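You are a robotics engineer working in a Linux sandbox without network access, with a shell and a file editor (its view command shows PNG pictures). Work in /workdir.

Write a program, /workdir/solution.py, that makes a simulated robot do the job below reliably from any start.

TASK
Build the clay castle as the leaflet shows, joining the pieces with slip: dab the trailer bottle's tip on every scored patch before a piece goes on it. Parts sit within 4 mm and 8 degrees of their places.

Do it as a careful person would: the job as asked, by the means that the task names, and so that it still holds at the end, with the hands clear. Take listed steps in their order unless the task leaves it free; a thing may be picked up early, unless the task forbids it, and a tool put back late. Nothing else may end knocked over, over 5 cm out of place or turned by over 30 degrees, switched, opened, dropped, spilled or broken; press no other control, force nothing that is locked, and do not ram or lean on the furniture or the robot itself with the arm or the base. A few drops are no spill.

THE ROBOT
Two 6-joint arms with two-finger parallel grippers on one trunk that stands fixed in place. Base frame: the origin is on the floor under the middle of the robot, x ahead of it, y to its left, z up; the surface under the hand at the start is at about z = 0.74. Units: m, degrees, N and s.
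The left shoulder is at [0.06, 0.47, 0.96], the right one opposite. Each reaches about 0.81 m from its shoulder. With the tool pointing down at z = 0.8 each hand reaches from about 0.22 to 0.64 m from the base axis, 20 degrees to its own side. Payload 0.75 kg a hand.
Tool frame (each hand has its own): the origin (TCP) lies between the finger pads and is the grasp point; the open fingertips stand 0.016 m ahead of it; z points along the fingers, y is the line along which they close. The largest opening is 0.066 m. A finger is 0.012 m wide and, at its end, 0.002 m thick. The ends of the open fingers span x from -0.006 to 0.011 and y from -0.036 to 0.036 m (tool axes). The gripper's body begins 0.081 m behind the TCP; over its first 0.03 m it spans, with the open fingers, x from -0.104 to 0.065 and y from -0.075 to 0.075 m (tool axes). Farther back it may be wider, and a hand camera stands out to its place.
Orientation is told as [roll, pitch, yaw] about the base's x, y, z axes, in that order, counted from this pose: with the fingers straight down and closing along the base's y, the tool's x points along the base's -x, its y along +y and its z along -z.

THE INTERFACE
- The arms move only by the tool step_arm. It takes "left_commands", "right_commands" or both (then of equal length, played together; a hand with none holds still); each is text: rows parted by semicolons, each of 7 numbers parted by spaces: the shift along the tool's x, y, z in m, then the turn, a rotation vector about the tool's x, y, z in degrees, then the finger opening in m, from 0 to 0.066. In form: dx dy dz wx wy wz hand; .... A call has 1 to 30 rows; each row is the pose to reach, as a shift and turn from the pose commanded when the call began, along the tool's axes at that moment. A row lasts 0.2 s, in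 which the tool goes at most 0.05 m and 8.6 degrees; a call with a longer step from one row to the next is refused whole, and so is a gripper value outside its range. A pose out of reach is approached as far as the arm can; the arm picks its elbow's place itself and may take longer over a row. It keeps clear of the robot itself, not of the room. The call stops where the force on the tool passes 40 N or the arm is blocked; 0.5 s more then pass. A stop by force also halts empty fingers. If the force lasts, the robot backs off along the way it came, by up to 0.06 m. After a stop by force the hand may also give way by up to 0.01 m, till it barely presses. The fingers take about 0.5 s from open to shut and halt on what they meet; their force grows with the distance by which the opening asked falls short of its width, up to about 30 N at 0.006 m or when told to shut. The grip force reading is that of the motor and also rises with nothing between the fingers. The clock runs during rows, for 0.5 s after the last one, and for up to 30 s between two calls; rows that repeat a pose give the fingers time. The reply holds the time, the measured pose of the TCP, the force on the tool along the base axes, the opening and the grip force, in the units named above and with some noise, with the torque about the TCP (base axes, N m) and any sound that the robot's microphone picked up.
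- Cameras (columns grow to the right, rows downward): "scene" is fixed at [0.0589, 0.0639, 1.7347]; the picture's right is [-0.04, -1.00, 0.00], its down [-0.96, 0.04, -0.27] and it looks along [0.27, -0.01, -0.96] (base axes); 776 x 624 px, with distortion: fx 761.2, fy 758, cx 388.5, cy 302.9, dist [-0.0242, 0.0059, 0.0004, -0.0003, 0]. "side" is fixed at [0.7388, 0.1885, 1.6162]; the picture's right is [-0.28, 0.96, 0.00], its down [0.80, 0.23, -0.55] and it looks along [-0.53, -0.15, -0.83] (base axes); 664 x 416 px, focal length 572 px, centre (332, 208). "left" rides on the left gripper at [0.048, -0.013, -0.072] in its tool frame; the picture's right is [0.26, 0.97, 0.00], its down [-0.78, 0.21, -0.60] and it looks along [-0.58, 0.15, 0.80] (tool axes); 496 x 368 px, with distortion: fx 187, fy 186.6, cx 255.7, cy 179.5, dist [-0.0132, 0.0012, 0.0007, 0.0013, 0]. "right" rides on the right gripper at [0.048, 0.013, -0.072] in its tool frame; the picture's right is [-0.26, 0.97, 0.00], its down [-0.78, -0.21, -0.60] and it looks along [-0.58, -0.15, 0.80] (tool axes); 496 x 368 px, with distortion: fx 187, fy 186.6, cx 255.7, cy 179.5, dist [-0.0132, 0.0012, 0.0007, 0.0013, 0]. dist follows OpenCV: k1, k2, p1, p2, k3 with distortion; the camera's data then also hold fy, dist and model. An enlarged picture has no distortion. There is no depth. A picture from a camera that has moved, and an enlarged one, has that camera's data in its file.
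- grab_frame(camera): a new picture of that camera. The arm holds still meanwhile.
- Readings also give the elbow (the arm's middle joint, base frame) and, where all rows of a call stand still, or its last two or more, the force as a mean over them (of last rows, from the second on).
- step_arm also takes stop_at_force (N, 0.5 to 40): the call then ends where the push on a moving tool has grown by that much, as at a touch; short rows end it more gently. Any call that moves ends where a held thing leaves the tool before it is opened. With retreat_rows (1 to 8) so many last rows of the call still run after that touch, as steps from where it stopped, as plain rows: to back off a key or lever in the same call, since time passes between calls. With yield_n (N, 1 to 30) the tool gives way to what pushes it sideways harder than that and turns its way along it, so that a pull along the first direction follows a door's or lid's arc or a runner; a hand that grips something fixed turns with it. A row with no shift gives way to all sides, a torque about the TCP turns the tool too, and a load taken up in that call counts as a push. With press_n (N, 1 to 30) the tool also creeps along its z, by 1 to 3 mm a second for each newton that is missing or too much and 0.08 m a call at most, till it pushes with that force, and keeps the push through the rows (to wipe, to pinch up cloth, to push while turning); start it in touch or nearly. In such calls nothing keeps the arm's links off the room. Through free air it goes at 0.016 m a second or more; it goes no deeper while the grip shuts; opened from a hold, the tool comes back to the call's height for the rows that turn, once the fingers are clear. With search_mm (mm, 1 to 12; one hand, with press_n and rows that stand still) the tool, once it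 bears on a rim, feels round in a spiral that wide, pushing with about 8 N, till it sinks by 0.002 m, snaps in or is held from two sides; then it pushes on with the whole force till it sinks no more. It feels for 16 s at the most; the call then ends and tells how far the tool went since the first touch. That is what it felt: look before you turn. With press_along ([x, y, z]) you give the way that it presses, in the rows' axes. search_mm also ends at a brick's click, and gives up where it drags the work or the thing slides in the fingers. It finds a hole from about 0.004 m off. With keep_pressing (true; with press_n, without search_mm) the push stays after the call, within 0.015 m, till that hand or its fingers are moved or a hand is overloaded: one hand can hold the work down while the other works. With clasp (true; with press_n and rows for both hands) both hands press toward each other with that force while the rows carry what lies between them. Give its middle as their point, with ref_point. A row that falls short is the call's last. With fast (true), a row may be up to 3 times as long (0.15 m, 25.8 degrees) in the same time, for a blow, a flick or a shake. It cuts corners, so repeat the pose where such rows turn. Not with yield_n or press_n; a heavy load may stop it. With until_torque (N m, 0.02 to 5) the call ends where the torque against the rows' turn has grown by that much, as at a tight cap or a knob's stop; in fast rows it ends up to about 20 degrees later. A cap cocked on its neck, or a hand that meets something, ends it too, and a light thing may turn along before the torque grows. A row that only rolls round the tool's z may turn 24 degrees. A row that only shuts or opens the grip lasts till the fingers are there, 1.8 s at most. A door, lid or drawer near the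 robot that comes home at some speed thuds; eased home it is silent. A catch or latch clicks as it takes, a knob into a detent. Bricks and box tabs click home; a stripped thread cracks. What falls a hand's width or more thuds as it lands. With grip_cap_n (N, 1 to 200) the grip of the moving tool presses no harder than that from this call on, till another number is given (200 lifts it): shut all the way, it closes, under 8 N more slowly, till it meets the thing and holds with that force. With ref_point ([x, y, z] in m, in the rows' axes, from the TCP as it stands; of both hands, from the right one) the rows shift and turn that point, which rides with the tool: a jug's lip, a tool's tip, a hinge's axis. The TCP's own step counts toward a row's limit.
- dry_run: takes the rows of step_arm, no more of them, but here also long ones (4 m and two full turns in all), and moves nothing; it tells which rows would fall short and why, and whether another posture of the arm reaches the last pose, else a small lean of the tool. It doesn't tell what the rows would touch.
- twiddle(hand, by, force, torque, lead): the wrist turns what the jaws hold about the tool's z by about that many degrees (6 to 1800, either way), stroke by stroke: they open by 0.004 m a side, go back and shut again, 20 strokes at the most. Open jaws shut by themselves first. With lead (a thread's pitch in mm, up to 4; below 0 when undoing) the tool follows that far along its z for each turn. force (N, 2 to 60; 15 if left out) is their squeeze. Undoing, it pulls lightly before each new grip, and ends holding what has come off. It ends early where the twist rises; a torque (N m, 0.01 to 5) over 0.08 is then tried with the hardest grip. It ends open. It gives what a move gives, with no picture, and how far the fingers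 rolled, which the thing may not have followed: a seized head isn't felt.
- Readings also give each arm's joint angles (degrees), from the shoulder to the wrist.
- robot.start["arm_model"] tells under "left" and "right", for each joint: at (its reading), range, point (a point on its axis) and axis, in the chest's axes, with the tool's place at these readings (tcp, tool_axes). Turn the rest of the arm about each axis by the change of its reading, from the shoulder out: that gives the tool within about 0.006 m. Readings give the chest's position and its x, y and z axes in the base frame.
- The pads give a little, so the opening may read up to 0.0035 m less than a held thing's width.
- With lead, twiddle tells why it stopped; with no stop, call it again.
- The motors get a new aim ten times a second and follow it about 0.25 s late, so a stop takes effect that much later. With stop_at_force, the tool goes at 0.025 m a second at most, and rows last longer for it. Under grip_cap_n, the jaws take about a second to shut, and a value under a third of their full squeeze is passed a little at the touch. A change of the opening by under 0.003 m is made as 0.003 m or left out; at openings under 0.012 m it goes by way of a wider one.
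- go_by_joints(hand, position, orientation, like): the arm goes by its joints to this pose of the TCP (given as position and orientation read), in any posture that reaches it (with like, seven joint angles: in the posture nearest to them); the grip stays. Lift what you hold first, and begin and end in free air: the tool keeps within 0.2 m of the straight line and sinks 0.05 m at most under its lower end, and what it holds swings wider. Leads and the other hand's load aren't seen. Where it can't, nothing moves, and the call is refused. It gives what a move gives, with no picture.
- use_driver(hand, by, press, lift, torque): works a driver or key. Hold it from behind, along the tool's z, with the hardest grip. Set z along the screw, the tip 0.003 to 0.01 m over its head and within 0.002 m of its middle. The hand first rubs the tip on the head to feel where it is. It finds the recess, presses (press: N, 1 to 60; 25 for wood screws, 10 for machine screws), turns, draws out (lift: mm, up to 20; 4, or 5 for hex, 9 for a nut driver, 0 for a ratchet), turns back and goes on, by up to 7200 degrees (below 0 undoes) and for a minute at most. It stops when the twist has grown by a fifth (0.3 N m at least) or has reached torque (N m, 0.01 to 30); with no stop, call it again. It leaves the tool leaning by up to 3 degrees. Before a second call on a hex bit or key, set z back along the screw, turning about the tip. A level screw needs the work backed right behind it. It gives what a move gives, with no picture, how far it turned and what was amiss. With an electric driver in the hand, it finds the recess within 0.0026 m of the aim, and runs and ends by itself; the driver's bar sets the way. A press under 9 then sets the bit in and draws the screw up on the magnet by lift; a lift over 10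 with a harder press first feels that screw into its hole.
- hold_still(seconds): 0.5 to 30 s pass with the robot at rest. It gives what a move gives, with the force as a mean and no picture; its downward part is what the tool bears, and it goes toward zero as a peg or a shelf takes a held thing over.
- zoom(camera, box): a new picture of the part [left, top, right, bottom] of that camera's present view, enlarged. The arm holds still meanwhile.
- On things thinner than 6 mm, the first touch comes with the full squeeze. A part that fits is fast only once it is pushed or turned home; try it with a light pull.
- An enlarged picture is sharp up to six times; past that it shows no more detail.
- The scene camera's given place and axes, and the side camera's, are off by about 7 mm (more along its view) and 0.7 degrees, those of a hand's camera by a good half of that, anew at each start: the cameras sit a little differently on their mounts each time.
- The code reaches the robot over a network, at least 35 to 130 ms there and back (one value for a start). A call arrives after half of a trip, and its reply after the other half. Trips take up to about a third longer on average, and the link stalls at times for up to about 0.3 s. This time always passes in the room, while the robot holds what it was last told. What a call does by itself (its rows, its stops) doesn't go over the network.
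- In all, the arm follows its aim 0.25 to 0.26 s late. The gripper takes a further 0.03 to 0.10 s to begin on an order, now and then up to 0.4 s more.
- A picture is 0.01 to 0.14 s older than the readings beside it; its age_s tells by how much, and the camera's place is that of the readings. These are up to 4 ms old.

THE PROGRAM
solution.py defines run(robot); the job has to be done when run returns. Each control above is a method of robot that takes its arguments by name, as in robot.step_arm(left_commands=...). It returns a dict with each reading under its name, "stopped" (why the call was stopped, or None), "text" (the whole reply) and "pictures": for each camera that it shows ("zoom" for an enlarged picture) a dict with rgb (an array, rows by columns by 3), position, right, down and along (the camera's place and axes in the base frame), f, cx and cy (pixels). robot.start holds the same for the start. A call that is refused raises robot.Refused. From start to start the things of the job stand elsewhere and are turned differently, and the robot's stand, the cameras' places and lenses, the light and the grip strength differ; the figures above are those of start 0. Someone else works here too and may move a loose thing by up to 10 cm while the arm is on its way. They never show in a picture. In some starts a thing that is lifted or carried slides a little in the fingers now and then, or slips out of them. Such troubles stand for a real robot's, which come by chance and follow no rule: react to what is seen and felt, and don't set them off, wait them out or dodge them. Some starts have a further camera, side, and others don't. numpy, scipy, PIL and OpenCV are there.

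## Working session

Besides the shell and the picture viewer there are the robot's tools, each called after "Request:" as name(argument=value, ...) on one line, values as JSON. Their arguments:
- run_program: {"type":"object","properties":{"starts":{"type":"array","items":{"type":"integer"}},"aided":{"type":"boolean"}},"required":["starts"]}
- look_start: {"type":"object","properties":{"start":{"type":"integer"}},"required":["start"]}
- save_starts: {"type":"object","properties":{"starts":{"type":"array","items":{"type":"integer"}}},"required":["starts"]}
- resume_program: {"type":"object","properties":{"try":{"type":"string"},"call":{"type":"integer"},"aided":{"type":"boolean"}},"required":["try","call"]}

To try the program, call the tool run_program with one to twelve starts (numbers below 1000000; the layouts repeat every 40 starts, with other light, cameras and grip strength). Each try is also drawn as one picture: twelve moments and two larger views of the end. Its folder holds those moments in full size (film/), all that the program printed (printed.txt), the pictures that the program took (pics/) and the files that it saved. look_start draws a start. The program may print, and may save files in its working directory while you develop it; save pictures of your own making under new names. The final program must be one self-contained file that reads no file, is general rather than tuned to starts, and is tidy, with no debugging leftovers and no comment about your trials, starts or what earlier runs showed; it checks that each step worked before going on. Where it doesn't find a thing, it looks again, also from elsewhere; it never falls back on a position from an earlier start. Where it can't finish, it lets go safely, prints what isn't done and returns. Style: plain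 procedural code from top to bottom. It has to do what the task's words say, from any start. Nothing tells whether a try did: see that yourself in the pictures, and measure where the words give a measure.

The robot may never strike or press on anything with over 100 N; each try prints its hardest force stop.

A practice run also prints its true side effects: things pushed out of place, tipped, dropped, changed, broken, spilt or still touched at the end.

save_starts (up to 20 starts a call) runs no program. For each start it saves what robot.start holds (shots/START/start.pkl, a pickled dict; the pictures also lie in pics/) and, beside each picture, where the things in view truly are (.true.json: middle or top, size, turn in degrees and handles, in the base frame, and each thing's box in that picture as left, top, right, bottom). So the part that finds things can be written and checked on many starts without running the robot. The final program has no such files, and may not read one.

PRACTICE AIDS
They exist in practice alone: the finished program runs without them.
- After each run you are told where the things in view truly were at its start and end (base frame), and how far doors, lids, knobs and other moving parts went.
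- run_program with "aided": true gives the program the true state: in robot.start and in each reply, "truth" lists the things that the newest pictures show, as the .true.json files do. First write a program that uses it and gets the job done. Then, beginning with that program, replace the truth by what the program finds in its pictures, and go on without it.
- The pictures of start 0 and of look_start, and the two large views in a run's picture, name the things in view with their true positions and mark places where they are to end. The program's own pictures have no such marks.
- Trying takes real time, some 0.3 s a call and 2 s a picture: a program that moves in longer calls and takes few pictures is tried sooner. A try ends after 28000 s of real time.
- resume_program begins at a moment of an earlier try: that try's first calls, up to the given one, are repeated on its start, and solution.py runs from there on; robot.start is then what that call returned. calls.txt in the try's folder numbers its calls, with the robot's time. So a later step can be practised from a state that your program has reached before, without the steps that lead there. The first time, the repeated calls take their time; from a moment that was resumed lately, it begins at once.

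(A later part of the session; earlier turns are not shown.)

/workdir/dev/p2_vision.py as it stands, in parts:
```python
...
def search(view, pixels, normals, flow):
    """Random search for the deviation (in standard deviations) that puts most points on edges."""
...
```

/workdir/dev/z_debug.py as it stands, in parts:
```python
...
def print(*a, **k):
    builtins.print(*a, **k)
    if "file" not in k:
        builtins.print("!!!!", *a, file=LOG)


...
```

Request:
run_program(starts=[4049,4072,4050,4066,4054,4060,4041,4047,4057,4068], aided=true)

```text
start 4049: the program ran to its end; ended at 1081 s after 573 calls; force stops 0; side effects: none; picture: runs/054_start4049/film.png
truly, at the start (base frame, m): castle floor middle [0.538, 0.031, 0.753], turned -76.0 degrees; gate wall middle [0.473, 0.22, 0.776], turned -90.0 degrees; window wall middle [0.545, 0.205, 0.776], turned -90.0 degrees; short wall middle [0.639, 0.294, 0.763], turned 5.0 degrees; round tower middle [0.537, 0.349, 0.783], turned -112.0 degrees; cone roof middle [0.377, -0.149, 0.769], turned -77.0 degrees; short wall middle [0.369, 0.165, 0.776], turned 134.0 degrees; round tower middle [0.364, 0.22, 0.783], turned -42.0 degrees; cone roof middle [0.389, -0.26, 0.769], turned 74.0 degrees; battlement roof middle [0.525, -0.148, 0.758], turned -90.0 degrees; square turret middle [0.437, 0.112, 0.762], turned -109.0 degrees; pyramid spire middle [0.369, 0.074, 0.765], turned 154.0 degrees; clay pieces board middle [0.465, 0.03, 0.744], turned -90.0 degrees; slip trailer bottle middle [0.495, -0.255, 0.829], turned -90.0 degrees; wire scoring tool middle [0.619, 0.309, 0.746], turned -86.0 degrees; trailer stand middle [0.495, -0.255, 0.786], turned -90.0 degrees
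truly, at the end (base frame, m): castle floor middle [0.537, 0.031, 0.753], turned -76.0 degrees; gate wall middle [0.522, 0.027, 0.786], turned 104.0 degrees; window wall middle [0.566, 0.038, 0.786], turned -75.0 degrees; short wall middle [0.551, -0.001, 0.786], turned -167.0 degrees; round tower middle [0.559, -0.032, 0.794], turned 144.0 degrees; cone roof middle [0.527, 0.1, 0.849], turned -81.0 degrees; short wall middle [0.535, 0.07, 0.786], turned 13.0 degrees; round tower middle [0.527, 0.1, 0.794], turned -150.0 degrees; cone roof middle [0.56, -0.032, 0.849], turned 134.0 degrees; battlement roof middle [0.543, 0.032, 0.823], turned -76.0 degrees; square turret middle [0.545, 0.034, 0.838], turned 104.0 degrees; pyramid spire middle [0.544, 0.034, 0.869], turned -165.0 degrees; slip trailer bottle middle [0.492, -0.257, 0.829], turned -90.0 degrees; slip brush middle [0.618, 0.52, 0.746], turned -93.0 degrees; black engobe brush middle [0.618, 0.75, 0.746], turned -88.0 degrees; trailer stand middle [0.492, -0.256, 0.786], turned -90.0 degrees
truly, parts that move: right table drawer slides from 0 (shut) to 320 (open) mm: 0 at the start, 0 to 0 on the way, 0 at the end
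106 s: the short wall is not where it seemed to lie

start 4072: the program ran to its end; ended at 1156 s after 597 calls; force stops 0; side effects: none; picture: runs/054_start4072/film.png
truly, at the start (base frame, m): castle floor middle [0.514, -0.026, 0.753], turned -176.0 degrees; gate wall middle [0.473, 0.12, 0.776], turned -90.0 degrees; window wall middle [0.545, 0.105, 0.776], turned -90.0 degrees; short wall middle [0.369, 0.126, 0.776], turned -161.0 degrees; round tower middle [0.521, 0.258, 0.783], turned 164.0 degrees; cone roof middle [0.377, -0.178, 0.769], turned -74.0 degrees; short wall middle [0.634, 0.193, 0.757], turned 97.0 degrees; round tower middle [0.416, 0.222, 0.783], turned -92.0 degrees; cone roof middle [0.497, -0.155, 0.769], turned 162.0 degrees; battlement roof middle [0.525, -0.248, 0.758], turned -90.0 degrees; square turret middle [0.377, 0.018, 0.762], turned -23.0 degrees; pyramid spire middle [0.421, -0.328, 0.765], turned -115.0 degrees; clay pieces board middle [0.465, -0.07, 0.744], turned -90.0 degrees; slip trailer bottle middle [0.495, -0.355, 0.829], turned -90.0 degrees; trailer stand middle [0.495, -0.355, 0.786], turned -90.0 degrees; wire scoring tool middle [0.626, 0.209, 0.746], turned -86.0 degrees
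truly, at the end (base frame, m): castle floor middle [0.512, -0.027, 0.753], turned -176.0 degrees; gate wall middle [0.511, -0.009, 0.786], turned 4.0 degrees; window wall middle [0.514, -0.055, 0.786], turned -176.0 degrees; short wall middle [0.475, -0.036, 0.786], turned 94.0 degrees; round tower middle [0.582, -0.029, 0.793], turned 109.0 degrees; cone roof middle [0.444, -0.04, 0.849], turned 140.0 degrees; short wall middle [0.553, -0.029, 0.786], turned -85.0 degrees; round tower middle [0.445, -0.039, 0.794], turned -119.0 degrees; cone roof middle [0.581, -0.028, 0.849], turned 60.0 degrees; battlement roof middle [0.513, -0.032, 0.824], turned 4.0 degrees; square turret middle [0.511, -0.034, 0.839], turned -86.0 degrees; pyramid spire middle [0.511, -0.034, 0.87], turned -86.0 degrees; slip trailer bottle middle [0.495, -0.355, 0.829], turned -91.0 degrees; trailer stand middle [0.495, -0.355, 0.786], turned -90.0 degrees; black engobe brush middle [0.618, 0.65, 0.746], turned -88.0 degrees
936 s: the tower is not where the left hand expected it

start 4050: the program ran to its end; ended at 1077 s after 563 calls; force stops 0; side effects: none; picture: runs/054_start4050/film.png
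truly, at the start (base frame, m): castle floor middle [0.523, -0.095, 0.753], turned -90.0 degrees; gate wall middle [0.478, 0.095, 0.776], turned -90.0 degrees; window wall middle [0.55, 0.08, 0.776], turned -90.0 degrees; short wall middle [0.522, 0.198, 0.776], turned 144.0 degrees; round tower middle [0.355, -0.045, 0.783], turned -95.0 degrees; cone roof middle [0.41, -0.184, 0.769], turned -13.0 degrees; short wall middle [0.45, 0.214, 0.776], turned -6.0 degrees; round tower middle [0.366, 0.061, 0.783], turned 162.0 degrees; cone roof middle [0.405, -0.405, 0.769], turned -70.0 degrees; battlement roof middle [0.509, -0.26, 0.758], turned 79.0 degrees; square turret middle [0.393, 0.151, 0.762], turned -45.0 degrees; pyramid spire middle [0.362, -0.117, 0.765], turned -58.0 degrees; slip trailer bottle middle [0.5, -0.38, 0.829], turned -90.0 degrees; clay pieces board middle [0.47, -0.095, 0.744], turned -90.0 degrees; trailer stand middle [0.5, -0.38, 0.786], turned -90.0 degrees; wire scoring tool middle [0.623, 0.159, 0.746], turned -86.0 degrees
truly, at the end (base frame, m): castle floor middle [0.522, -0.096, 0.753], turned -90.0 degrees; gate wall middle [0.505, -0.095, 0.786], turned -90.0 degrees; window wall middle [0.55, -0.096, 0.786], turned -90.0 degrees; short wall middle [0.529, -0.057, 0.786], turned -1.0 degrees; round tower middle [0.528, -0.028, 0.793], turned -168.0 degrees; cone roof middle [0.529, -0.026, 0.849], turned -104.0 degrees; short wall middle [0.527, -0.133, 0.786], turned 179.0 degrees; round tower middle [0.53, -0.165, 0.793], turned 176.0 degrees; cone roof middle [0.53, -0.164, 0.849], turned -41.0 degrees; battlement roof middle [0.526, -0.097, 0.824], turned -89.0 degrees; square turret middle [0.528, -0.097, 0.838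], turned 0.0 degrees; pyramid spire middle [0.529, -0.096, 0.869], turned -90.0 degrees; slip trailer bottle middle [0.495, -0.384, 0.829], turned -92.0 degrees; trailer stand middle [0.497, -0.382, 0.786], turned -91.0 degrees; black engobe brush middle [0.618, 0.6, 0.746], turned -88.0 degrees

start 4066: the program ran to its end; ended at 992 s after 538 calls; force stops 0; side effects: none; picture: runs/054_start4066/film.png
truly, at the start (base frame, m): castle floor middle [0.468, -0.12, 0.753], turned -90.0 degrees; gate wall middle [0.423, 0.07, 0.776], turned -90.0 degrees; window wall middle [0.495, 0.055, 0.776], turned -90.0 degrees; short wall middle [0.411, 0.145, 0.776], turned -52.0 degrees; round tower middle [0.357, 0.106, 0.783], turned -17.0 degrees; cone roof middle [0.32, -0.244, 0.769], turned 139.0 degrees; short wall middle [0.459, 0.036, 0.776], turned -44.0 degrees; round tower middle [0.379, 0.267, 0.757], turned -177.0 degrees; cone roof middle [0.338, -0.386, 0.769], turned -15.0 degrees; battlement roof middle [0.411, -0.287, 0.758], turned -2.0 degrees; square turret middle [0.307, -0.026, 0.762], turned -122.0 degrees; pyramid spire middle [0.31, -0.122, 0.765], turned -102.0 degrees; slip trailer bottle middle [0.445, -0.405, 0.829], turned -90.0 degrees; clay pieces board middle [0.415, -0.12, 0.744], turned -90.0 degrees; trailer stand middle [0.445, -0.405, 0.786], turned -90.0 degrees; wire scoring tool middle [0.573, 0.159, 0.746], turned -86.0 degrees
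truly, at the end (base frame, m): castle floor middle [0.467, -0.121, 0.753], turned -90.0 degrees; gate wall middle [0.45, -0.12, 0.786], turned -89.0 degrees; window wall middle [0.496, -0.12, 0.787], turned -90.0 degrees; short wall middle [0.472, -0.158, 0.786], turned 179.0 degrees; round tower middle [0.474, -0.053, 0.794], turned -155.0 degrees; cone roof middle [0.472, -0.054, 0.849], turned 95.0 degrees; short wall middle [0.473, -0.082, 0.786], turned -1.0 degrees; round tower middle [0.473, -0.19, 0.793], turned -71.0 degrees; cone roof middle [0.472, -0.188, 0.849], turned 60.0 degrees; battlement roof middle [0.473, -0.12, 0.824], turned 90.0 degrees; square turret middle [0.473, -0.122, 0.839], turned 180.0 degrees; pyramid spire middle [0.473, -0.12, 0.87], turned -180.0 degrees; slip trailer bottle middle [0.444, -0.404, 0.829], turned -90.0 degrees; trailer stand middle [0.444, -0.405, 0.786], turned -90.0 degrees; black engobe brush middle [0.568, 0.6, 0.746], turned -88.0 degrees; slip brush middle [0.568, 0.37, 0.746], turned -93.0 degrees
truly, parts that move: right table drawer slides from 0 (shut) to 320 (open) mm: 0 at the start, 0 to 0 on the way, 0 at the end
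794 s: the tower is not where the right hand expected it

start 4054: the program ran to its end; ended at 984 s after 521 calls; force stops 0; side effects: none; picture: runs/054_start4054/film.png
truly, at the start (base frame, m): castle floor middle [0.469, -0.02, 0.753], turned -90.0 degrees; gate wall middle [0.423, 0.17, 0.776], turned -90.0 degrees; window wall middle [0.495, 0.155, 0.776], turned -90.0 degrees; short wall middle [0.393, -0.122, 0.776], turned 4.0 degrees; round tower middle [0.489, 0.302, 0.783], turned 28.0 degrees; cone roof middle [0.31, -0.315, 0.769], turned 122.0 degrees; short wall middle [0.342, 0.271, 0.776], turned 18.0 degrees; round tower middle [0.328, -0.061, 0.783], turned -89.0 degrees; cone roof middle [0.325, -0.216, 0.769], turned -10.0 degrees; battlement roof middle [0.496, -0.192, 0.758], turned -149.0 degrees; square turret middle [0.331, 0.008, 0.762], turned -73.0 degrees; pyramid spire middle [0.308, 0.15, 0.765], turned 177.0 degrees; slip trailer bottle middle [0.445, -0.305, 0.829], turned -90.0 degrees; clay pieces board middle [0.415, -0.02, 0.744], turned -90.0 degrees; trailer stand middle [0.445, -0.305, 0.786], turned -90.0 degrees; castle leaflet middle [0.672, -0.04, 0.873], turned -90.0 degrees
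truly, at the end (base frame, m): castle floor middle [0.467, -0.021, 0.753], turned -90.0 degrees; gate wall middle [0.452, -0.021, 0.787], turned -90.0 degrees; window wall middle [0.497, -0.021, 0.786], turned -89.0 degrees; short wall middle [0.473, 0.017, 0.786], turned 0.0 degrees; round tower middle [0.474, -0.09, 0.793], turned 57.0 degrees; cone roof middle [0.474, -0.089, 0.849], turned 79.0 degrees; short wall middle [0.475, -0.057, 0.786], turned 0.0 degrees; round tower middle [0.475, 0.047, 0.794], turned -147.0 degrees; cone roof middle [0.476, 0.047, 0.849], turned 154.0 degrees; battlement roof middle [0.476, -0.021, 0.823], turned -90.0 degrees; square turret middle [0.475, -0.02, 0.838], turned -90.0 degrees; pyramid spire middle [0.475, -0.021, 0.869], turned -89.0 degrees; slip trailer bottle middle [0.44, -0.308, 0.829], turned -91.0 degrees; black engobe brush middle [0.568, 0.7, 0.746], turned -88.0 degrees; trailer stand middle [0.44, -0.307, 0.786], turned -89.0 degrees; slip brush middle [0.568, 0.47, 0.746], turned -93.0 degrees

start 4060: the program ran to its end; ended at 968 s after 519 calls; force stops 0; side effects: none; picture: runs/054_start4060/film.png
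truly, at the start (base frame, m): castle floor middle [0.445, -0.156, 0.753], turned 92.0 degrees; gate wall middle [0.423, 0.07, 0.776], turned -90.0 degrees; window wall middle [0.495, 0.055, 0.776], turned -90.0 degrees; short wall middle [0.322, 0.112, 0.776], turned 14.0 degrees; round tower middle [0.573, 0.205, 0.768], turned 102.0 degrees; cone roof middle [0.33, -0.251, 0.769], turned -20.0 degrees; short wall middle [0.304, 0.15, 0.776], turned -122.0 degrees; round tower middle [0.373, 0.197, 0.783], turned 121.0 degrees; cone roof middle [0.309, -0.413, 0.769], turned -99.0 degrees; battlement roof middle [0.461, -0.319, 0.758], turned -12.0 degrees; square turret middle [0.348, 0.03, 0.762], turned 155.0 degrees; pyramid spire middle [0.304, -0.168, 0.765], turned -18.0 degrees; slip trailer bottle middle [0.445, -0.405, 0.829], turned -90.0 degrees; trailer stand middle [0.445, -0.405, 0.786], turned -90.0 degrees; clay pieces board middle [0.415, -0.12, 0.744], turned -90.0 degrees; wire scoring tool middle [0.568, 0.159, 0.746], turned -86.0 degrees
truly, at the end (base frame, m): castle floor middle [0.445, -0.156, 0.753], turned 92.0 degrees; gate wall middle [0.463, -0.154, 0.786], turned -88.0 degrees; window wall middle [0.416, -0.157, 0.786], turned -88.0 degrees; short wall middle [0.442, -0.192, 0.786], turned -179.0 degrees; round tower middle [0.435, -0.089, 0.793], turned -30.0 degrees; cone roof middle [0.441, -0.225, 0.849], turned -78.0 degrees; short wall middle [0.437, -0.119, 0.786], turned -178.0 degrees; round tower middle [0.442, -0.225, 0.793], turned 137.0 degrees; cone roof middle [0.436, -0.089, 0.849], turned -67.0 degrees; battlement roof middle [0.44, -0.155, 0.823], turned 92.0 degrees; square turret middle [0.44, -0.157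, 0.838], turned 92.0 degrees; pyramid spire middle [0.438, -0.155, 0.869], turned 3.0 degrees; slip trailer bottle middle [0.443, -0.406, 0.829], turned -89.0 degrees; trailer stand middle [0.443, -0.405, 0.786], turned -90.0 degrees; black engobe brush middle [0.568, 0.6, 0.746], turned -88.0 degrees; slip brush middle [0.568, 0.37, 0.746], turned -93.0 degrees

start 4041: the program ran to its end; ended at 69 s after 112 calls; force stops 0; side effects: none; picture: runs/054_start4041/film.png
truly, at the start (base frame, m): castle floor middle [0.526, -0.135, 0.753], turned -90.0 degrees; gate wall middle [0.481, 0.055, 0.776], turned -90.0 degrees; window wall middle [0.553, 0.04, 0.776], turned -90.0 degrees; short wall middle [0.542, 0.105, 0.776], turned 178.0 degrees; round tower middle [0.508, 0.187, 0.783], turned -54.0 degrees; cone roof middle [0.412, -0.27, 0.769], turned -90.0 degrees; short wall middle [0.565, 0.161, 0.776], turned 30.0 degrees; round tower middle [0.399, 0.107, 0.783], turned -91.0 degrees; cone roof middle [0.371, -0.344, 0.769], turned -165.0 degrees; battlement roof middle [0.488, -0.306, 0.758], turned 93.0 degrees; square turret middle [0.442, -0.077, 0.762], turned -34.0 degrees; pyramid spire middle [0.42, -0.147, 0.765], turned 19.0 degrees; clay pieces board middle [0.473, -0.135, 0.744], turned -90.0 degrees; slip trailer bottle middle [0.502, -0.42, 0.829], turned -90.0 degrees; trailer stand middle [0.502, -0.42, 0.786], turned -90.0 degrees; castle leaflet middle [0.716, -0.174, 0.873], turned -90.0 degrees
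truly, at the end (base frame, m): castle floor middle [0.526, -0.135, 0.753], turned -90.0 degrees; gate wall middle [0.481, 0.055, 0.776], turned -90.0 degrees; window wall middle [0.553, 0.04, 0.776], turned -90.0 degrees; short wall middle [0.542, 0.105, 0.776], turned 178.0 degrees; round tower middle [0.508, 0.187, 0.783], turned -54.0 degrees; cone roof middle [0.412, -0.27, 0.769], turned -90.0 degrees; short wall middle [0.565, 0.161, 0.776], turned 30.0 degrees; round tower middle [0.399, 0.107, 0.783], turned -91.0 degrees; cone roof middle [0.371, -0.344, 0.769], turned -165.0 degrees; battlement roof middle [0.488, -0.306, 0.758], turned 93.0 degrees; square turret middle [0.442, -0.077, 0.762], turned -34.0 degrees; pyramid spire middle [0.42, -0.147, 0.765], turned 19.0 degrees; slip trailer bottle middle [0.502, -0.42, 0.829], turned -90.0 degrees; trailer stand middle [0.502, -0.42, 0.786], turned -90.0 degrees
10 s: the floor is not found
10 s: the floor is not found
10 s: the floor is not found
10 s: the floor is not found
10 s: the floor is not found
10 s: the floor is not found
10 s: the floor is not found
10 s: the floor is not found
10 s: the floor is not found
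10 s: the floor is not found
10 s: the floor is not found
10 s: the floor is not found

start 4047: the program ran to its end; ended at 938 s after 502 calls; force stops 0; side effects: none; picture: runs/054_start4047/film.png
truly, at the start (base frame, m): castle floor middle [0.418, -0.07, 0.753], turned -90.0 degrees; gate wall middle [0.373, 0.12, 0.776], turned -90.0 degrees; window wall middle [0.445, 0.105, 0.776], turned -90.0 degrees; short wall middle [0.266, -0.047, 0.776], turned 63.0 degrees; round tower middle [0.258, 0.25, 0.783], turned -80.0 degrees; cone roof middle [0.344, -0.212, 0.769], turned -11.0 degrees; short wall middle [0.391, 0.047, 0.776], turned 175.0 degrees; round tower middle [0.475, 0.205, 0.783], turned -34.0 degrees; cone roof middle [0.256, -0.263, 0.769], turned -90.0 degrees; battlement roof middle [0.425, -0.248, 0.758], turned -90.0 degrees; square turret middle [0.311, 0.144, 0.762], turned -61.0 degrees; pyramid spire middle [0.361, -0.283, 0.765], turned 3.0 degrees; slip trailer bottle middle [0.395, -0.355, 0.829], turned -90.0 degrees; clay pieces board middle [0.365, -0.07, 0.744], turned -90.0 degrees; trailer stand middle [0.395, -0.355, 0.786], turned -90.0 degrees; castle leaflet middle [0.622, -0.09, 0.873], turned -90.0 degrees
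truly, at the end (base frame, m): castle floor middle [0.418, -0.07, 0.753], turned -90.0 degrees; gate wall middle [0.403, -0.07, 0.786], turned -90.0 degrees; window wall middle [0.45, -0.068, 0.786], turned -90.0 degrees; short wall middle [0.426, -0.105, 0.786], turned -1.0 degrees; round tower middle [0.424, -0.139, 0.793], turned 175.0 degrees; cone roof middle [0.425, -0.001, 0.849], turned -42.0 degrees; short wall middle [0.426, -0.032, 0.786], turned 179.0 degrees; round tower middle [0.425, 0.0, 0.794], turned -18.0 degrees; cone roof middle [0.424, -0.139, 0.849], turned -150.0 degrees; battlement roof middle [0.426, -0.073, 0.824], turned -90.0 degrees; square turret middle [0.425, -0.07, 0.838], turned -1.0 degrees; pyramid spire middle [0.427, -0.07, 0.87], turned 90.0 degrees; slip trailer bottle middle [0.395, -0.356, 0.829], turned -90.0 degrees; black engobe brush middle [0.518, 0.65, 0.746], turned -88.0 degrees; trailer stand middle [0.394, -0.356, 0.786], turned -91.0 degrees; slip brush middle [0.518, 0.42, 0.746], turned -93.0 degrees
73 s: the turret is not where the left hand expected it

start 4057: the program ran to its end; ended at 996 s after 532 calls; force stops 0; side effects: none; picture: runs/054_start4057/film.png
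truly, at the start (base frame, m): castle floor middle [0.419, -0.02, 0.753], turned -90.0 degrees; gate wall middle [0.373, 0.17, 0.776], turned -90.0 degrees; window wall middle [0.445, 0.155, 0.776], turned -90.0 degrees; short wall middle [0.318, -0.13, 0.776], turned -19.0 degrees; round tower middle [0.477, 0.353, 0.758], turned 177.0 degrees; cone roof middle [0.28, -0.318, 0.769], turned -1.0 degrees; short wall middle [0.303, 0.145, 0.776], turned -109.0 degrees; round tower middle [0.265, 0.216, 0.783], turned -72.0 degrees; cone roof middle [0.273, -0.222, 0.769], turned 28.0 degrees; battlement roof middle [0.43, -0.175, 0.758], turned 93.0 degrees; square turret middle [0.251, -0.012, 0.762], turned 57.0 degrees; pyramid spire middle [0.277, 0.041, 0.765], turned -95.0 degrees; slip trailer bottle middle [0.395, -0.305, 0.829], turned -90.0 degrees; trailer stand middle [0.395, -0.305, 0.786], turned -90.0 degrees; clay pieces board middle [0.365, -0.02, 0.744], turned -90.0 degrees; castle leaflet middle [0.622, -0.04, 0.873], turned -90.0 degrees
truly, at the end (base frame, m): castle floor middle [0.414, -0.023, 0.753], turned -90.0 degrees; gate wall middle [0.399, -0.023, 0.786], turned 90.0 degrees; window wall middle [0.445, -0.023, 0.786], turned -89.0 degrees; short wall middle [0.421, -0.058, 0.786], turned 0.0 degrees; round tower middle [0.421, -0.091, 0.794], turned -176.0 degrees; cone roof middle [0.42, -0.09, 0.849], turned -1.0 degrees; short wall middle [0.421, 0.013, 0.786], turned 0.0 degrees; round tower middle [0.419, 0.044, 0.794], turned 138.0 degrees; cone roof middle [0.419, 0.046, 0.849], turned -30.0 degrees; battlement roof middle [0.419, -0.024, 0.823], turned 90.0 degrees; square turret middle [0.419, -0.024, 0.838], turned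 -1.0 degrees; pyramid spire middle [0.419, -0.021, 0.869], turned -180.0 degrees; slip trailer bottle middle [0.39, -0.306, 0.829], turned -93.0 degrees; black engobe brush middle [0.518, 0.7, 0.746], turned -88.0 degrees; slip brush middle [0.518, 0.47, 0.746], turned -93.0 degrees; trailer stand middle [0.39, -0.306, 0.786], turned -90.0 degrees

start 4068: the program ran to its end; ended at 1047 s after 530 calls; force stops 0; side effects: scoring tool was pushed out of place; picture: runs/054_start4068/film.png
truly, at the start (base frame, m): castle floor middle [0.418, -0.02, 0.753], turned -90.0 degrees; gate wall middle [0.373, 0.17, 0.776], turned -90.0 degrees; window wall middle [0.445, 0.155, 0.776], turned -90.0 degrees; short wall middle [0.268, -0.022, 0.776], turned -11.0 degrees; round tower middle [0.526, 0.287, 0.768], turned -120.0 degrees; cone roof middle [0.353, -0.166, 0.769], turned 65.0 degrees; short wall middle [0.359, 0.356, 0.744], turned -169.0 degrees; round tower middle [0.319, 0.178, 0.783], turned 107.0 degrees; cone roof middle [0.287, -0.23, 0.769], turned 86.0 degrees; battlement roof middle [0.46, -0.198, 0.758], turned 111.0 degrees; square turret middle [0.279, 0.1, 0.762], turned -56.0 degrees; pyramid spire middle [0.28, -0.071, 0.765], turned -157.0 degrees; slip trailer bottle middle [0.395, -0.305, 0.829], turned -90.0 degrees; trailer stand middle [0.395, -0.305, 0.786], turned -90.0 degrees; clay pieces board middle [0.365, -0.02, 0.744], turned -90.0 degrees; castle leaflet middle [0.622, -0.04, 0.873], turned -90.0 degrees
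truly, at the end (base frame, m): castle floor middle [0.418, -0.02, 0.753], turned -90.0 degrees; gate wall middle [0.403, -0.02, 0.786], turned 90.0 degrees; window wall middle [0.449, -0.02, 0.786], turned 90.0 degrees; short wall middle [0.424, 0.017, 0.786], turned 180.0 degrees; round tower middle [0.426, -0.087, 0.794], turned 99.0 degrees; cone roof middle [0.424, 0.048, 0.85], turned -175.0 degrees; short wall middle [0.426, -0.057, 0.786], turned 0.0 degrees; round tower middle [0.423, 0.048, 0.794], turned -57.0 degrees; cone roof middle [0.426, -0.087, 0.85], turned 55.0 degrees; battlement roof middle [0.425, -0.021, 0.824], turned -90.0 degrees; square turret middle [0.424, -0.022, 0.838], turned -90.0 degrees; pyramid spire middle [0.424, -0.023, 0.869], turned 90.0 degrees; slip trailer bottle middle [0.388, -0.308, 0.829], turned -90.0 degrees; black engobe brush middle [0.518, 0.7, 0.746], turned -88.0 degrees; slip brush middle [0.515, 0.47, 0.746], turned -86.0 degrees; trailer stand middle [0.389, -0.307, 0.786], turned -90.0 degrees
```

```bash
cd /workdir/dev; python3 score.py 054 2>&1 | cut -c1-220; grep -h "set_anew\|lift_off" ../runs/054_*/log.txt; grep "P[0-9]" ../runs/054_start4041/log.txt | head -3 | cut -c1-250
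```

```text
054_start4047 11 max 4.0 mm 1 deg tilt 1 | wind(-2.0,3.5,0.0) shor(-2.0,1.5,0.0) shor(-1.0,1.5,0.0) roun(-1.7,0.5,1.0) batt(3.0,1.5,1.0) pyra(0.0,2.5,1.0)
054_start4049 11 max 2.6 mm 1 deg tilt 1 | shor(-2.6,-0.7,0.0) roun(-1.8,-0.4,1.0) squa(-1.0,2.0,-0.0)
054_start4050 11 max 2.9 mm 1 deg tilt 1 | gate(-1.0,-1.5,0.0) shor(-2.0,0.5,0.0) batt(1.0,-2.5,1.0)
054_start4054 11 max 2.5 mm 1 deg tilt 1 | shor(-1.0,1.5,0.0) roun(0.3,1.5,1.0) cone(0.3,2.5,-0.0) batt(0.0,2.5,-0.0) squa(-1.0,1.5,-0.0)
054_start4057 11 max 2.5 mm 1 deg tilt 1 | wind(0.0,2.5,0.0) shor(-2.0,0.5,0.0) roun(1.3,-1.5,1.0) batt(1.0,-1.5,-0.0) squa(1.0,-1.5,-0.0) pyra(-2.0,-1.5,-0.0)
054_start4060 11 max 2.9 mm 1 deg tilt 1 | gate(1.4,-2.6,0.0) shor(1.1,-2.2,0.0) batt(1.2,-1.5,-0.0)
054_start4066 11 max 2.1 mm 1 deg tilt 2 | gate(-1.0,-1.5,0.0) cone(1.3,-1.5,-0.0) shor(-2.0,-0.5,0.0) cone(-1.3,-1.5,-0.0)
054_start4068 11 max 3.0 mm 0 deg tilt 1 | wind(0.0,2.5,0.0) roun(-1.3,1.5,1.0) roun(0.3,-1.5,1.0) cone(-1.3,1.5,1.0) squa(2.0,-0.5,-0.0) pyra(3.0,-0.5,-0.0)
054_start4072 11 max 4.1 mm 1 deg tilt 2 | gate(-0.3,-2.5,0.0) shor(-3.8,-1.6,0.0) batt(-0.6,-1.4,1.0) squa(1.5,0.4,1.0) pyra(1.5,0.4,1.0)
[  296 c167 p58] set_anew short wall True
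[  402 c212 p66] set_anew short wall False
[  415 c221 p68]   lift_off -> STUCK 0.5s
[   10 c13 p9] P1 27.5s lost ['floor', 'roof', 'turret', 'cone', 'cone'] tipped [('bottle', 0), ('window wall', 45), ('short wall', 40), ('tower', 0), ('tower', 30)] unknown ['window wall', 'window wall', 'roof', 'turret', 'short wall', 'cone', 'towe
[   10 c22 p18] P2 2.1s lost ['floor', 'roof', 'cone', 'cone'] tipped [('bottle', 0), ('window wall', 45), ('turret', 41), ('short wall', 40), ('tower', 0), ('tower', 30)] unknown ['window wall', 'window wall', 'roof', 'turret', 'short wall', 'cone',
[   10 c31 p27] P3 1.0s lost ['floor', 'roof', 'cone', 'cone'] tipped [('bottle', 0), ('window wall', 45), ('turret', 41), ('short wall', 40), ('tower', 0), ('tower', 30)] unknown ['window wall', 'window wall', 'roof', 'turret', 'short wall', 'cone',
```

```bash
cd /workdir/dev; cat p8_locate.py
```

```text
# ---------------------------------------------------------------- finding the things

IN_STAND = pose(None, (0, 0, 12 * MM))


def board_grid(xs, ys, zs):
    return apply(WORLD.board.T, np.array(list(itertools.product(xs, ys, zs))))


def plan_of(picture, tiles):
    centre = WORLD.board.T[:2, 3]
    plan = plan_view(picture.T[:3, 3], centre - [0.2, 0.42], centre + [0.32, 0.56], FINE)
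    paint(plan, picture)
    whole = plan.rgb.copy()
    for tile in tiles:
        paint(plan, tile, whole)
    return plan


def scene_plan():
    """A plan of the table from enlarged scene pictures, set right by the board's outline."""
    for arm in WORLD.arms:
        park(arm)
    picture = view_of(WORLD.robot.grab_frame(camera="scene")["pictures"]["scene"])
    first = WORLD.leaflet is None
    if first:
        WORLD.board = find_board(picture)
    board = WORLD.board
    area = board_grid(np.arange(-0.5, 0.381, 0.02), np.arange(-0.14, 0.201, 0.02), [0.02])
    plan = plan_of(picture, [view_of(WORLD.robot.zoom(camera="scene", box=box)["pictures"]["zoom"])
                             for box in tile_boxes(picture, area)])
    for view, share in ((halved(plan), 1), (halved(plan), 0.5), (plan, 0.5)):
        view.T, doubt = plan.T, share * spread([2, 2, 10], [0.6, 0.6, 0.5])
        match = fit(view, [board], [freedom(None, doubt, middle_of(board))], [PLATFORM], wide=view is not plan)
        plan.T = view.T
    if match < 0.3:
        raise Trouble("the board is not seen")
    if first:
        leaflet = WORLD.leaflet = body("leaflet", board.T @ pose(None, (0.021, 0.1615, 0)))
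        fit(cropped(plan, middle_of(leaflet), 0.35, 1.5 * MM), [leaflet],
            [freedom([leaflet], spread([3.5, 12, 0], [0, 0, 0.7]), leaflet.T[:3, 3].copy())])
        WORLD.fixtures += [board, leaflet]
    return plan


def hand_plan(arm, along):
    """A plan of one part of the board from a hand's camera."""
    use_arm(arm)
    point = apply(WORLD.board.T, [along, 0.02, 0.01])
    go_view(arm, point, 0.28, UP)
    return plan_of(look(arm, [], point[None], 0.8), [])


def outline_kind(thing):
    return "window wall" if thing.kind in LONG_WALLS else thing.kind


def take_over(thing, found, survey):
    """A lost thing is this one that was found."""
    T = found.T
    if thing is WORLD.floor and thing.shape.height > 0.02:
        T = max(T, T @ pose(rot_z(np.pi)), key=lambda A: A[:3, 0] @ thing.T[:3, 0])
    thing.T, thing.lost, thing.rivals = T, False, found.rivals
    thing.sure = thing.flat = found.flat and off_board(WORLD.board, middle_of(thing)) < -0.012 and (
        tilt_of(T) < 5 * DEG or thing.kind == "turret")
    if among(thing, WORLD.pieces):
        give_variants(thing)
        if thing.flat:
            weigh(survey.fine, thing, survey.things)
    elif thing is not WORLD.bottle:
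        thing.sure = thing.flat = True


def locate(plan, check):
    """Search a plan for the lost things; with check, first see whether the others are still in their places."""
    survey, stand, bottle = prepare_survey(plan, WORLD.board, WORLD.leaflet), WORLD.stand, WORLD.bottle
    for thing in present():
        trial = body(thing.kind, thing.T)
        survey.things, accepted = without(present(), thing), survey.things
        judge(survey, trial, loose_spread(thing, 1.0))
        survey.things = accepted
        thing.lost = check and trial.score < 0.95 and (trial.seen > 30 or thing is not bottle)
        if not thing.lost:
            if check and thing.flat and miss_of(trial.T, thing.T)[0] > 4 * MM:
                thing.T = trial.T
            accept(survey, thing)
    bottle.lost = bottle.lost or (stand.lost and among(bottle, present()))
    lost = [t for t in without(WORLD.things, bottle) if t.lost]
    kinds = ["bottle in stand" if t is stand and bottle.lost else outline_kind(t) for t in lost]
    for found in detect(survey, kinds) if lost else ():
        take_over(next(t for t, kind in zip(lost, kinds) if t.lost and kind == found.kind), found, survey)
    if stand.lost:
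        grid = project(survey.coarse, board_grid(np.arange(-0.36, 0.4, 0.05), np.arange(-0.1, 0.16, 0.05), [0.04]))
        for found in detect(survey, ["stand"], [(pixel, 1.0) for pixel in grid]):
            take_over(stand, found, survey)
    if bottle.lost and not stand.lost:
        home = body("bottle", stand.T @ IN_STAND)
        survey.things = [t for t in survey.things if "stand" not in t.kind] + [stand]
        judge(survey, home, spread([1, 1, 2], [2, 2, 0]))
        elsewhere = detect(survey, ["bottle"]) if home.match < 0.5 else []
        if elsewhere:
            take_over(bottle, elsewhere[0], survey)
        elif home.match > 0.3:
            bottle.T, bottle.lost, bottle.flat, bottle.sure = stand.T @ IN_STAND, False, False, True
    tell_long_walls_apart()


def find_things():
    """Look over the table with the scene camera, and with the hands for what that does not show."""
    locate(scene_plan(), True)
    left, right = WORLD.arms
    for arm, along in ((left, -0.2), (left, -0.38), (right, 0.0), (right, 0.24)):
        if any(t.lost for t in WORLD.things) and arm.held is None and not WORLD.floor.lost:
            locate(hand_plan(arm, along), False)
    for thing in WORLD.things:
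        thing.missed = False


def bottle_is_home():
    return np.linalg.norm((inverse(WORLD.stand.T @ IN_STAND) @ WORLD.bottle.T)[:3, 3]) < 15 * MM


def aligned(T, piece):
    """Of the poses that have the same outline as T, the one turned least from the piece's."""
    turns = [v.turn for v in piece.variants] or [np.eye(4)]
    return max((T @ turn @ like for turn in turns for like in likes_of(piece.shape)),
               key=lambda A: np.trace(A[:3, :3].T @ piece.T[:3, :3]))


def telling_side(piece, sides_seen):
    """The direction from which a look would tell most about a piece."""
    faces = [(piece.T @ v.turn)[:3, 2] for v in piece.variants if v.odds > piece.variants[0].odds - 2.01]
    if "wall" in piece.kind:
        faces = [piece.T[:3, 1], -piece.T[:3, 1]]
    home = shoulder_of(nearest_arm(middle_of(piece))) - middle_of(piece)
    sides = [np.array([0.7 * np.cos(a), 0.7 * np.sin(a), 0.71]) for a in np.arange(16) * np.pi / 8]
    return max(sides, key=lambda side: sum(np.clip(face @ side, 0, 0.6) for face in faces) * (not piece.known)
               + 0.5 * home @ side - 2 * sum(max(side @ seen - 0.55, 0) for seen in sides_seen))


def refute(piece):
    piece.lost = True
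    WORLD.refuted.append((outline_kind(piece), middle_of(piece)))


def inspect(piece):
    """Look at a piece from several sides till two looks agree on its pose and it is clear which way up it is."""
    arm = nearest_arm(middle_of(piece))
    sides_seen, last = [], None
    while not (piece.sure and (piece.known or not piece.variants)):
        if len(sides_seen) == (3 if last is None else 6):
            if piece.sure:
                piece.known = True
                return
            refute(piece)
            raise Trouble(f"the {piece.kind} is not where it seemed to lie")
        use_arm(arm)
        arm.asked = WIDEST
        sides_seen.append(telling_side(piece, sides_seen))
        go_view(arm, middle_of(piece), 0.14 + piece.shape.radius, sides_seen[-1])
        try:
            look(arm, [piece], corners_of(piece), 0.45,
                 [] if piece.sure else [piece.T] + [aligned(T, piece) for T in piece.rivals])
        except Trouble:
            if piece.sure:
                refute(piece)
                raise
            continue
        if last is not None and not piece.sure:
            last = aligned(last, piece)
            turned = rot_vector(last[:3, :3].T @ piece.T[:3, :3]) * [1, 1, piece.shape.turns > 0]
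            piece.sure = (np.linalg.norm(apply(last, piece.shape.middle) - middle_of(piece)) < 6 * MM
                          and np.linalg.norm(turned) < 6 * DEG)
        last = piece.T
```

```bash
cd /workdir/dev; cat score.py; python3 - <<'E'
import re,glob,numpy as np
np.set_printoptions(precision=1,suppress=True,linewidth=160)
R={}
for f in sorted(glob.glob('../runs/05[14]_*/log.txt')):
    last=None
    for l in open(f):
        m=re.search(r'SEAT (.*) off \[(.*?)\] (true-mine \[(.*?)\])?',l)
        if m and (m[1],f) != last: R.setdefault(m[1],[]).append(np.array(m[2].split(),float))
        if m: last=(m[1],f)
        if 'take_in' in l: last=None
for k,v in R.items(): v=np.array(v); print(k,len(v),'mean',v.mean(0),'sd',v.std(0),'max',np.linalg.norm(v,axis=1).max().round(1))
E
```

```text
import sys,glob,pickle,numpy as np
np.set_printoptions(precision=1,suppress=True,linewidth=220)
W={'window wall':[(0,22,90)],'gate wall':[(0,-22,90)],'short wall':[(-37,0,0),(37,0,0)],'battlement roof':[(0,0,90)],'square turret':[(0,0,0)],'pyramid spire':[(0,0,0)],'round tower':[(-68.3,0,0),(68.3,0,0)],'cone roof':[(-68.3,0,0),(68.3,0,0)]}
Z={'window wall':33,'gate wall':33,'short wall':33,'battlement roof':70,'square turret':85,'pyramid spire':116,'round tower':40,'cone roof':96}
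def score(truth):
    f=[t for t in truth if t['name']=='castle floor'][0];a=np.radians(f['yaw']);R=np.array([[np.cos(a),-np.sin(a),0],[np.sin(a),np.cos(a),0],[0,0,1]]);out=[]
    for t in truth:
        if t['name'] in W:
            p=(np.array(t['centre'])-f['centre'])@R*1000+[0,-6.5,0]
            x,y,_=min(W[t['name']],key=lambda w:abs(w[0]-p[0]));e=p-[x,y,Z[t['name']]]
            turn=(t['yaw']-f['yaw']+45)%90-45 if t['name'] not in('round tower','cone roof') else 0
            out.append((t['name'].split()[0][:4],e,turn,t['tilt']))
    return out
if __name__=='__main__':
  for d in sorted(sum([glob.glob('/workdir/runs/%03d_*'%int(r)) for r in sys.argv[1:]],[])):
    if not glob.glob(d+"/L*.pkl"): continue
    try: truth=pickle.load(open(d+'/end.pkl','rb'))
    except FileNotFoundError: truth=pickle.load(open(sorted(glob.glob(d+'/L*.pkl'))[-1],'rb'))[3]
    o=score(truth)
    print(d.split('/')[-1],len(o),'max %.1f mm %.0f deg tilt %.0f |'%(max(np.linalg.norm(e) for _,e,_,_ in o),max(abs(t) for _,_,t,_ in o),max(t for *_,t in o)),' '.join('%s(%.1f,%.1f,%.1f)'%(n,*e) for n,e,_,_ in o if np.linalg.norm(e)>1.8))
window wall 12 mean [-0.2  0.4] sd [0.5 1. ] max 2.7
short wall 24 mean [-0.4  0. ] sd [1.1 0.9] max 3.4
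gate wall 12 mean [ 0.1 -0.3] sd [0.6 0.8] max 2.1
roof 12 mean [ 0.8 -0.3] sd [1.3 1.2] max 3.9
turret 12 mean [ 0.7 -0.2] sd [0.8 0.9] max 2.2
spire 12 mean [0.5 0. ] sd [1.2 1.1] max 3.0
tower 24 mean [-0.1  0. ] sd [0.9 0.7] max 1.9
cone 24 mean [-0.   0.2] sd [0.6 0.8] max 1.8
```

```bash
cd /workdir/dev; sed -n '/^def find_board/,/^def /p' p3_survey.py; python3 - <<'E'
import cv2,numpy as np
a=cv2.imread('/workdir/runs/054_start4041/P001.jpg');print(a.shape)
b=cv2.imread(sorted(__import__('glob').glob('/workdir/runs/054_start4041/pics/*scene*.png'))[0])
h=624;a=cv2.resize(a,(a.shape[1]*h//a.shape[0],h),interpolation=cv2.INTER_AREA)
cv2.imwrite('/tmp/a.png',np.hstack([a,b]))
E
```

```text
def find_board(picture):
    """The board's pose, from its outline in the whole scene picture."""
    view = plan_view(picture.T[:3, 3], np.array([0.0, -0.85]), np.array([0.85, 0.75]), 2.5 * MM)
    paint(view, picture)
    maps, best = edge_maps(view, 2), (0, None)
    for yaw in np.arange(-105, -74.9, 1.0) * DEG:
        board = body("board", pose(rot_z(yaw), (0.4, 0, TABLE_Z)))
        _, pixels, normals = edge_points(view, board, 8)
        places = np.array([(x, y, TABLE_Z) for x in np.arange(0.25, 0.6, 0.004) for y in np.arange(-0.3, 0.2, 0.004)])
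        shifts = (project(view, places) - project(view, board.T[:3, 3])).astype(np.float32)
        score = look_up(maps, direction_layer(normals), pixels[:, 0] + shifts[:, :1], pixels[:, 1] + shifts[:, 1:])
        ends = np.abs(normals[:, 0]) > 0.7
        far = ~ends & (pixels[:, 1] < pixels[:, 1].mean())
        score = score[:, ends].mean(1) + 0.8 * score[:, far].mean(1) + 0.4 * score[:, ~ends & ~far].mean(1)
        best = max(best, (score.max(), pose(rot_z(yaw), places[score.argmax()])), key=lambda b: b[0])
    return body("board", best[1])


def tile_boxes(picture, points):
(867, 1633, 3)
```

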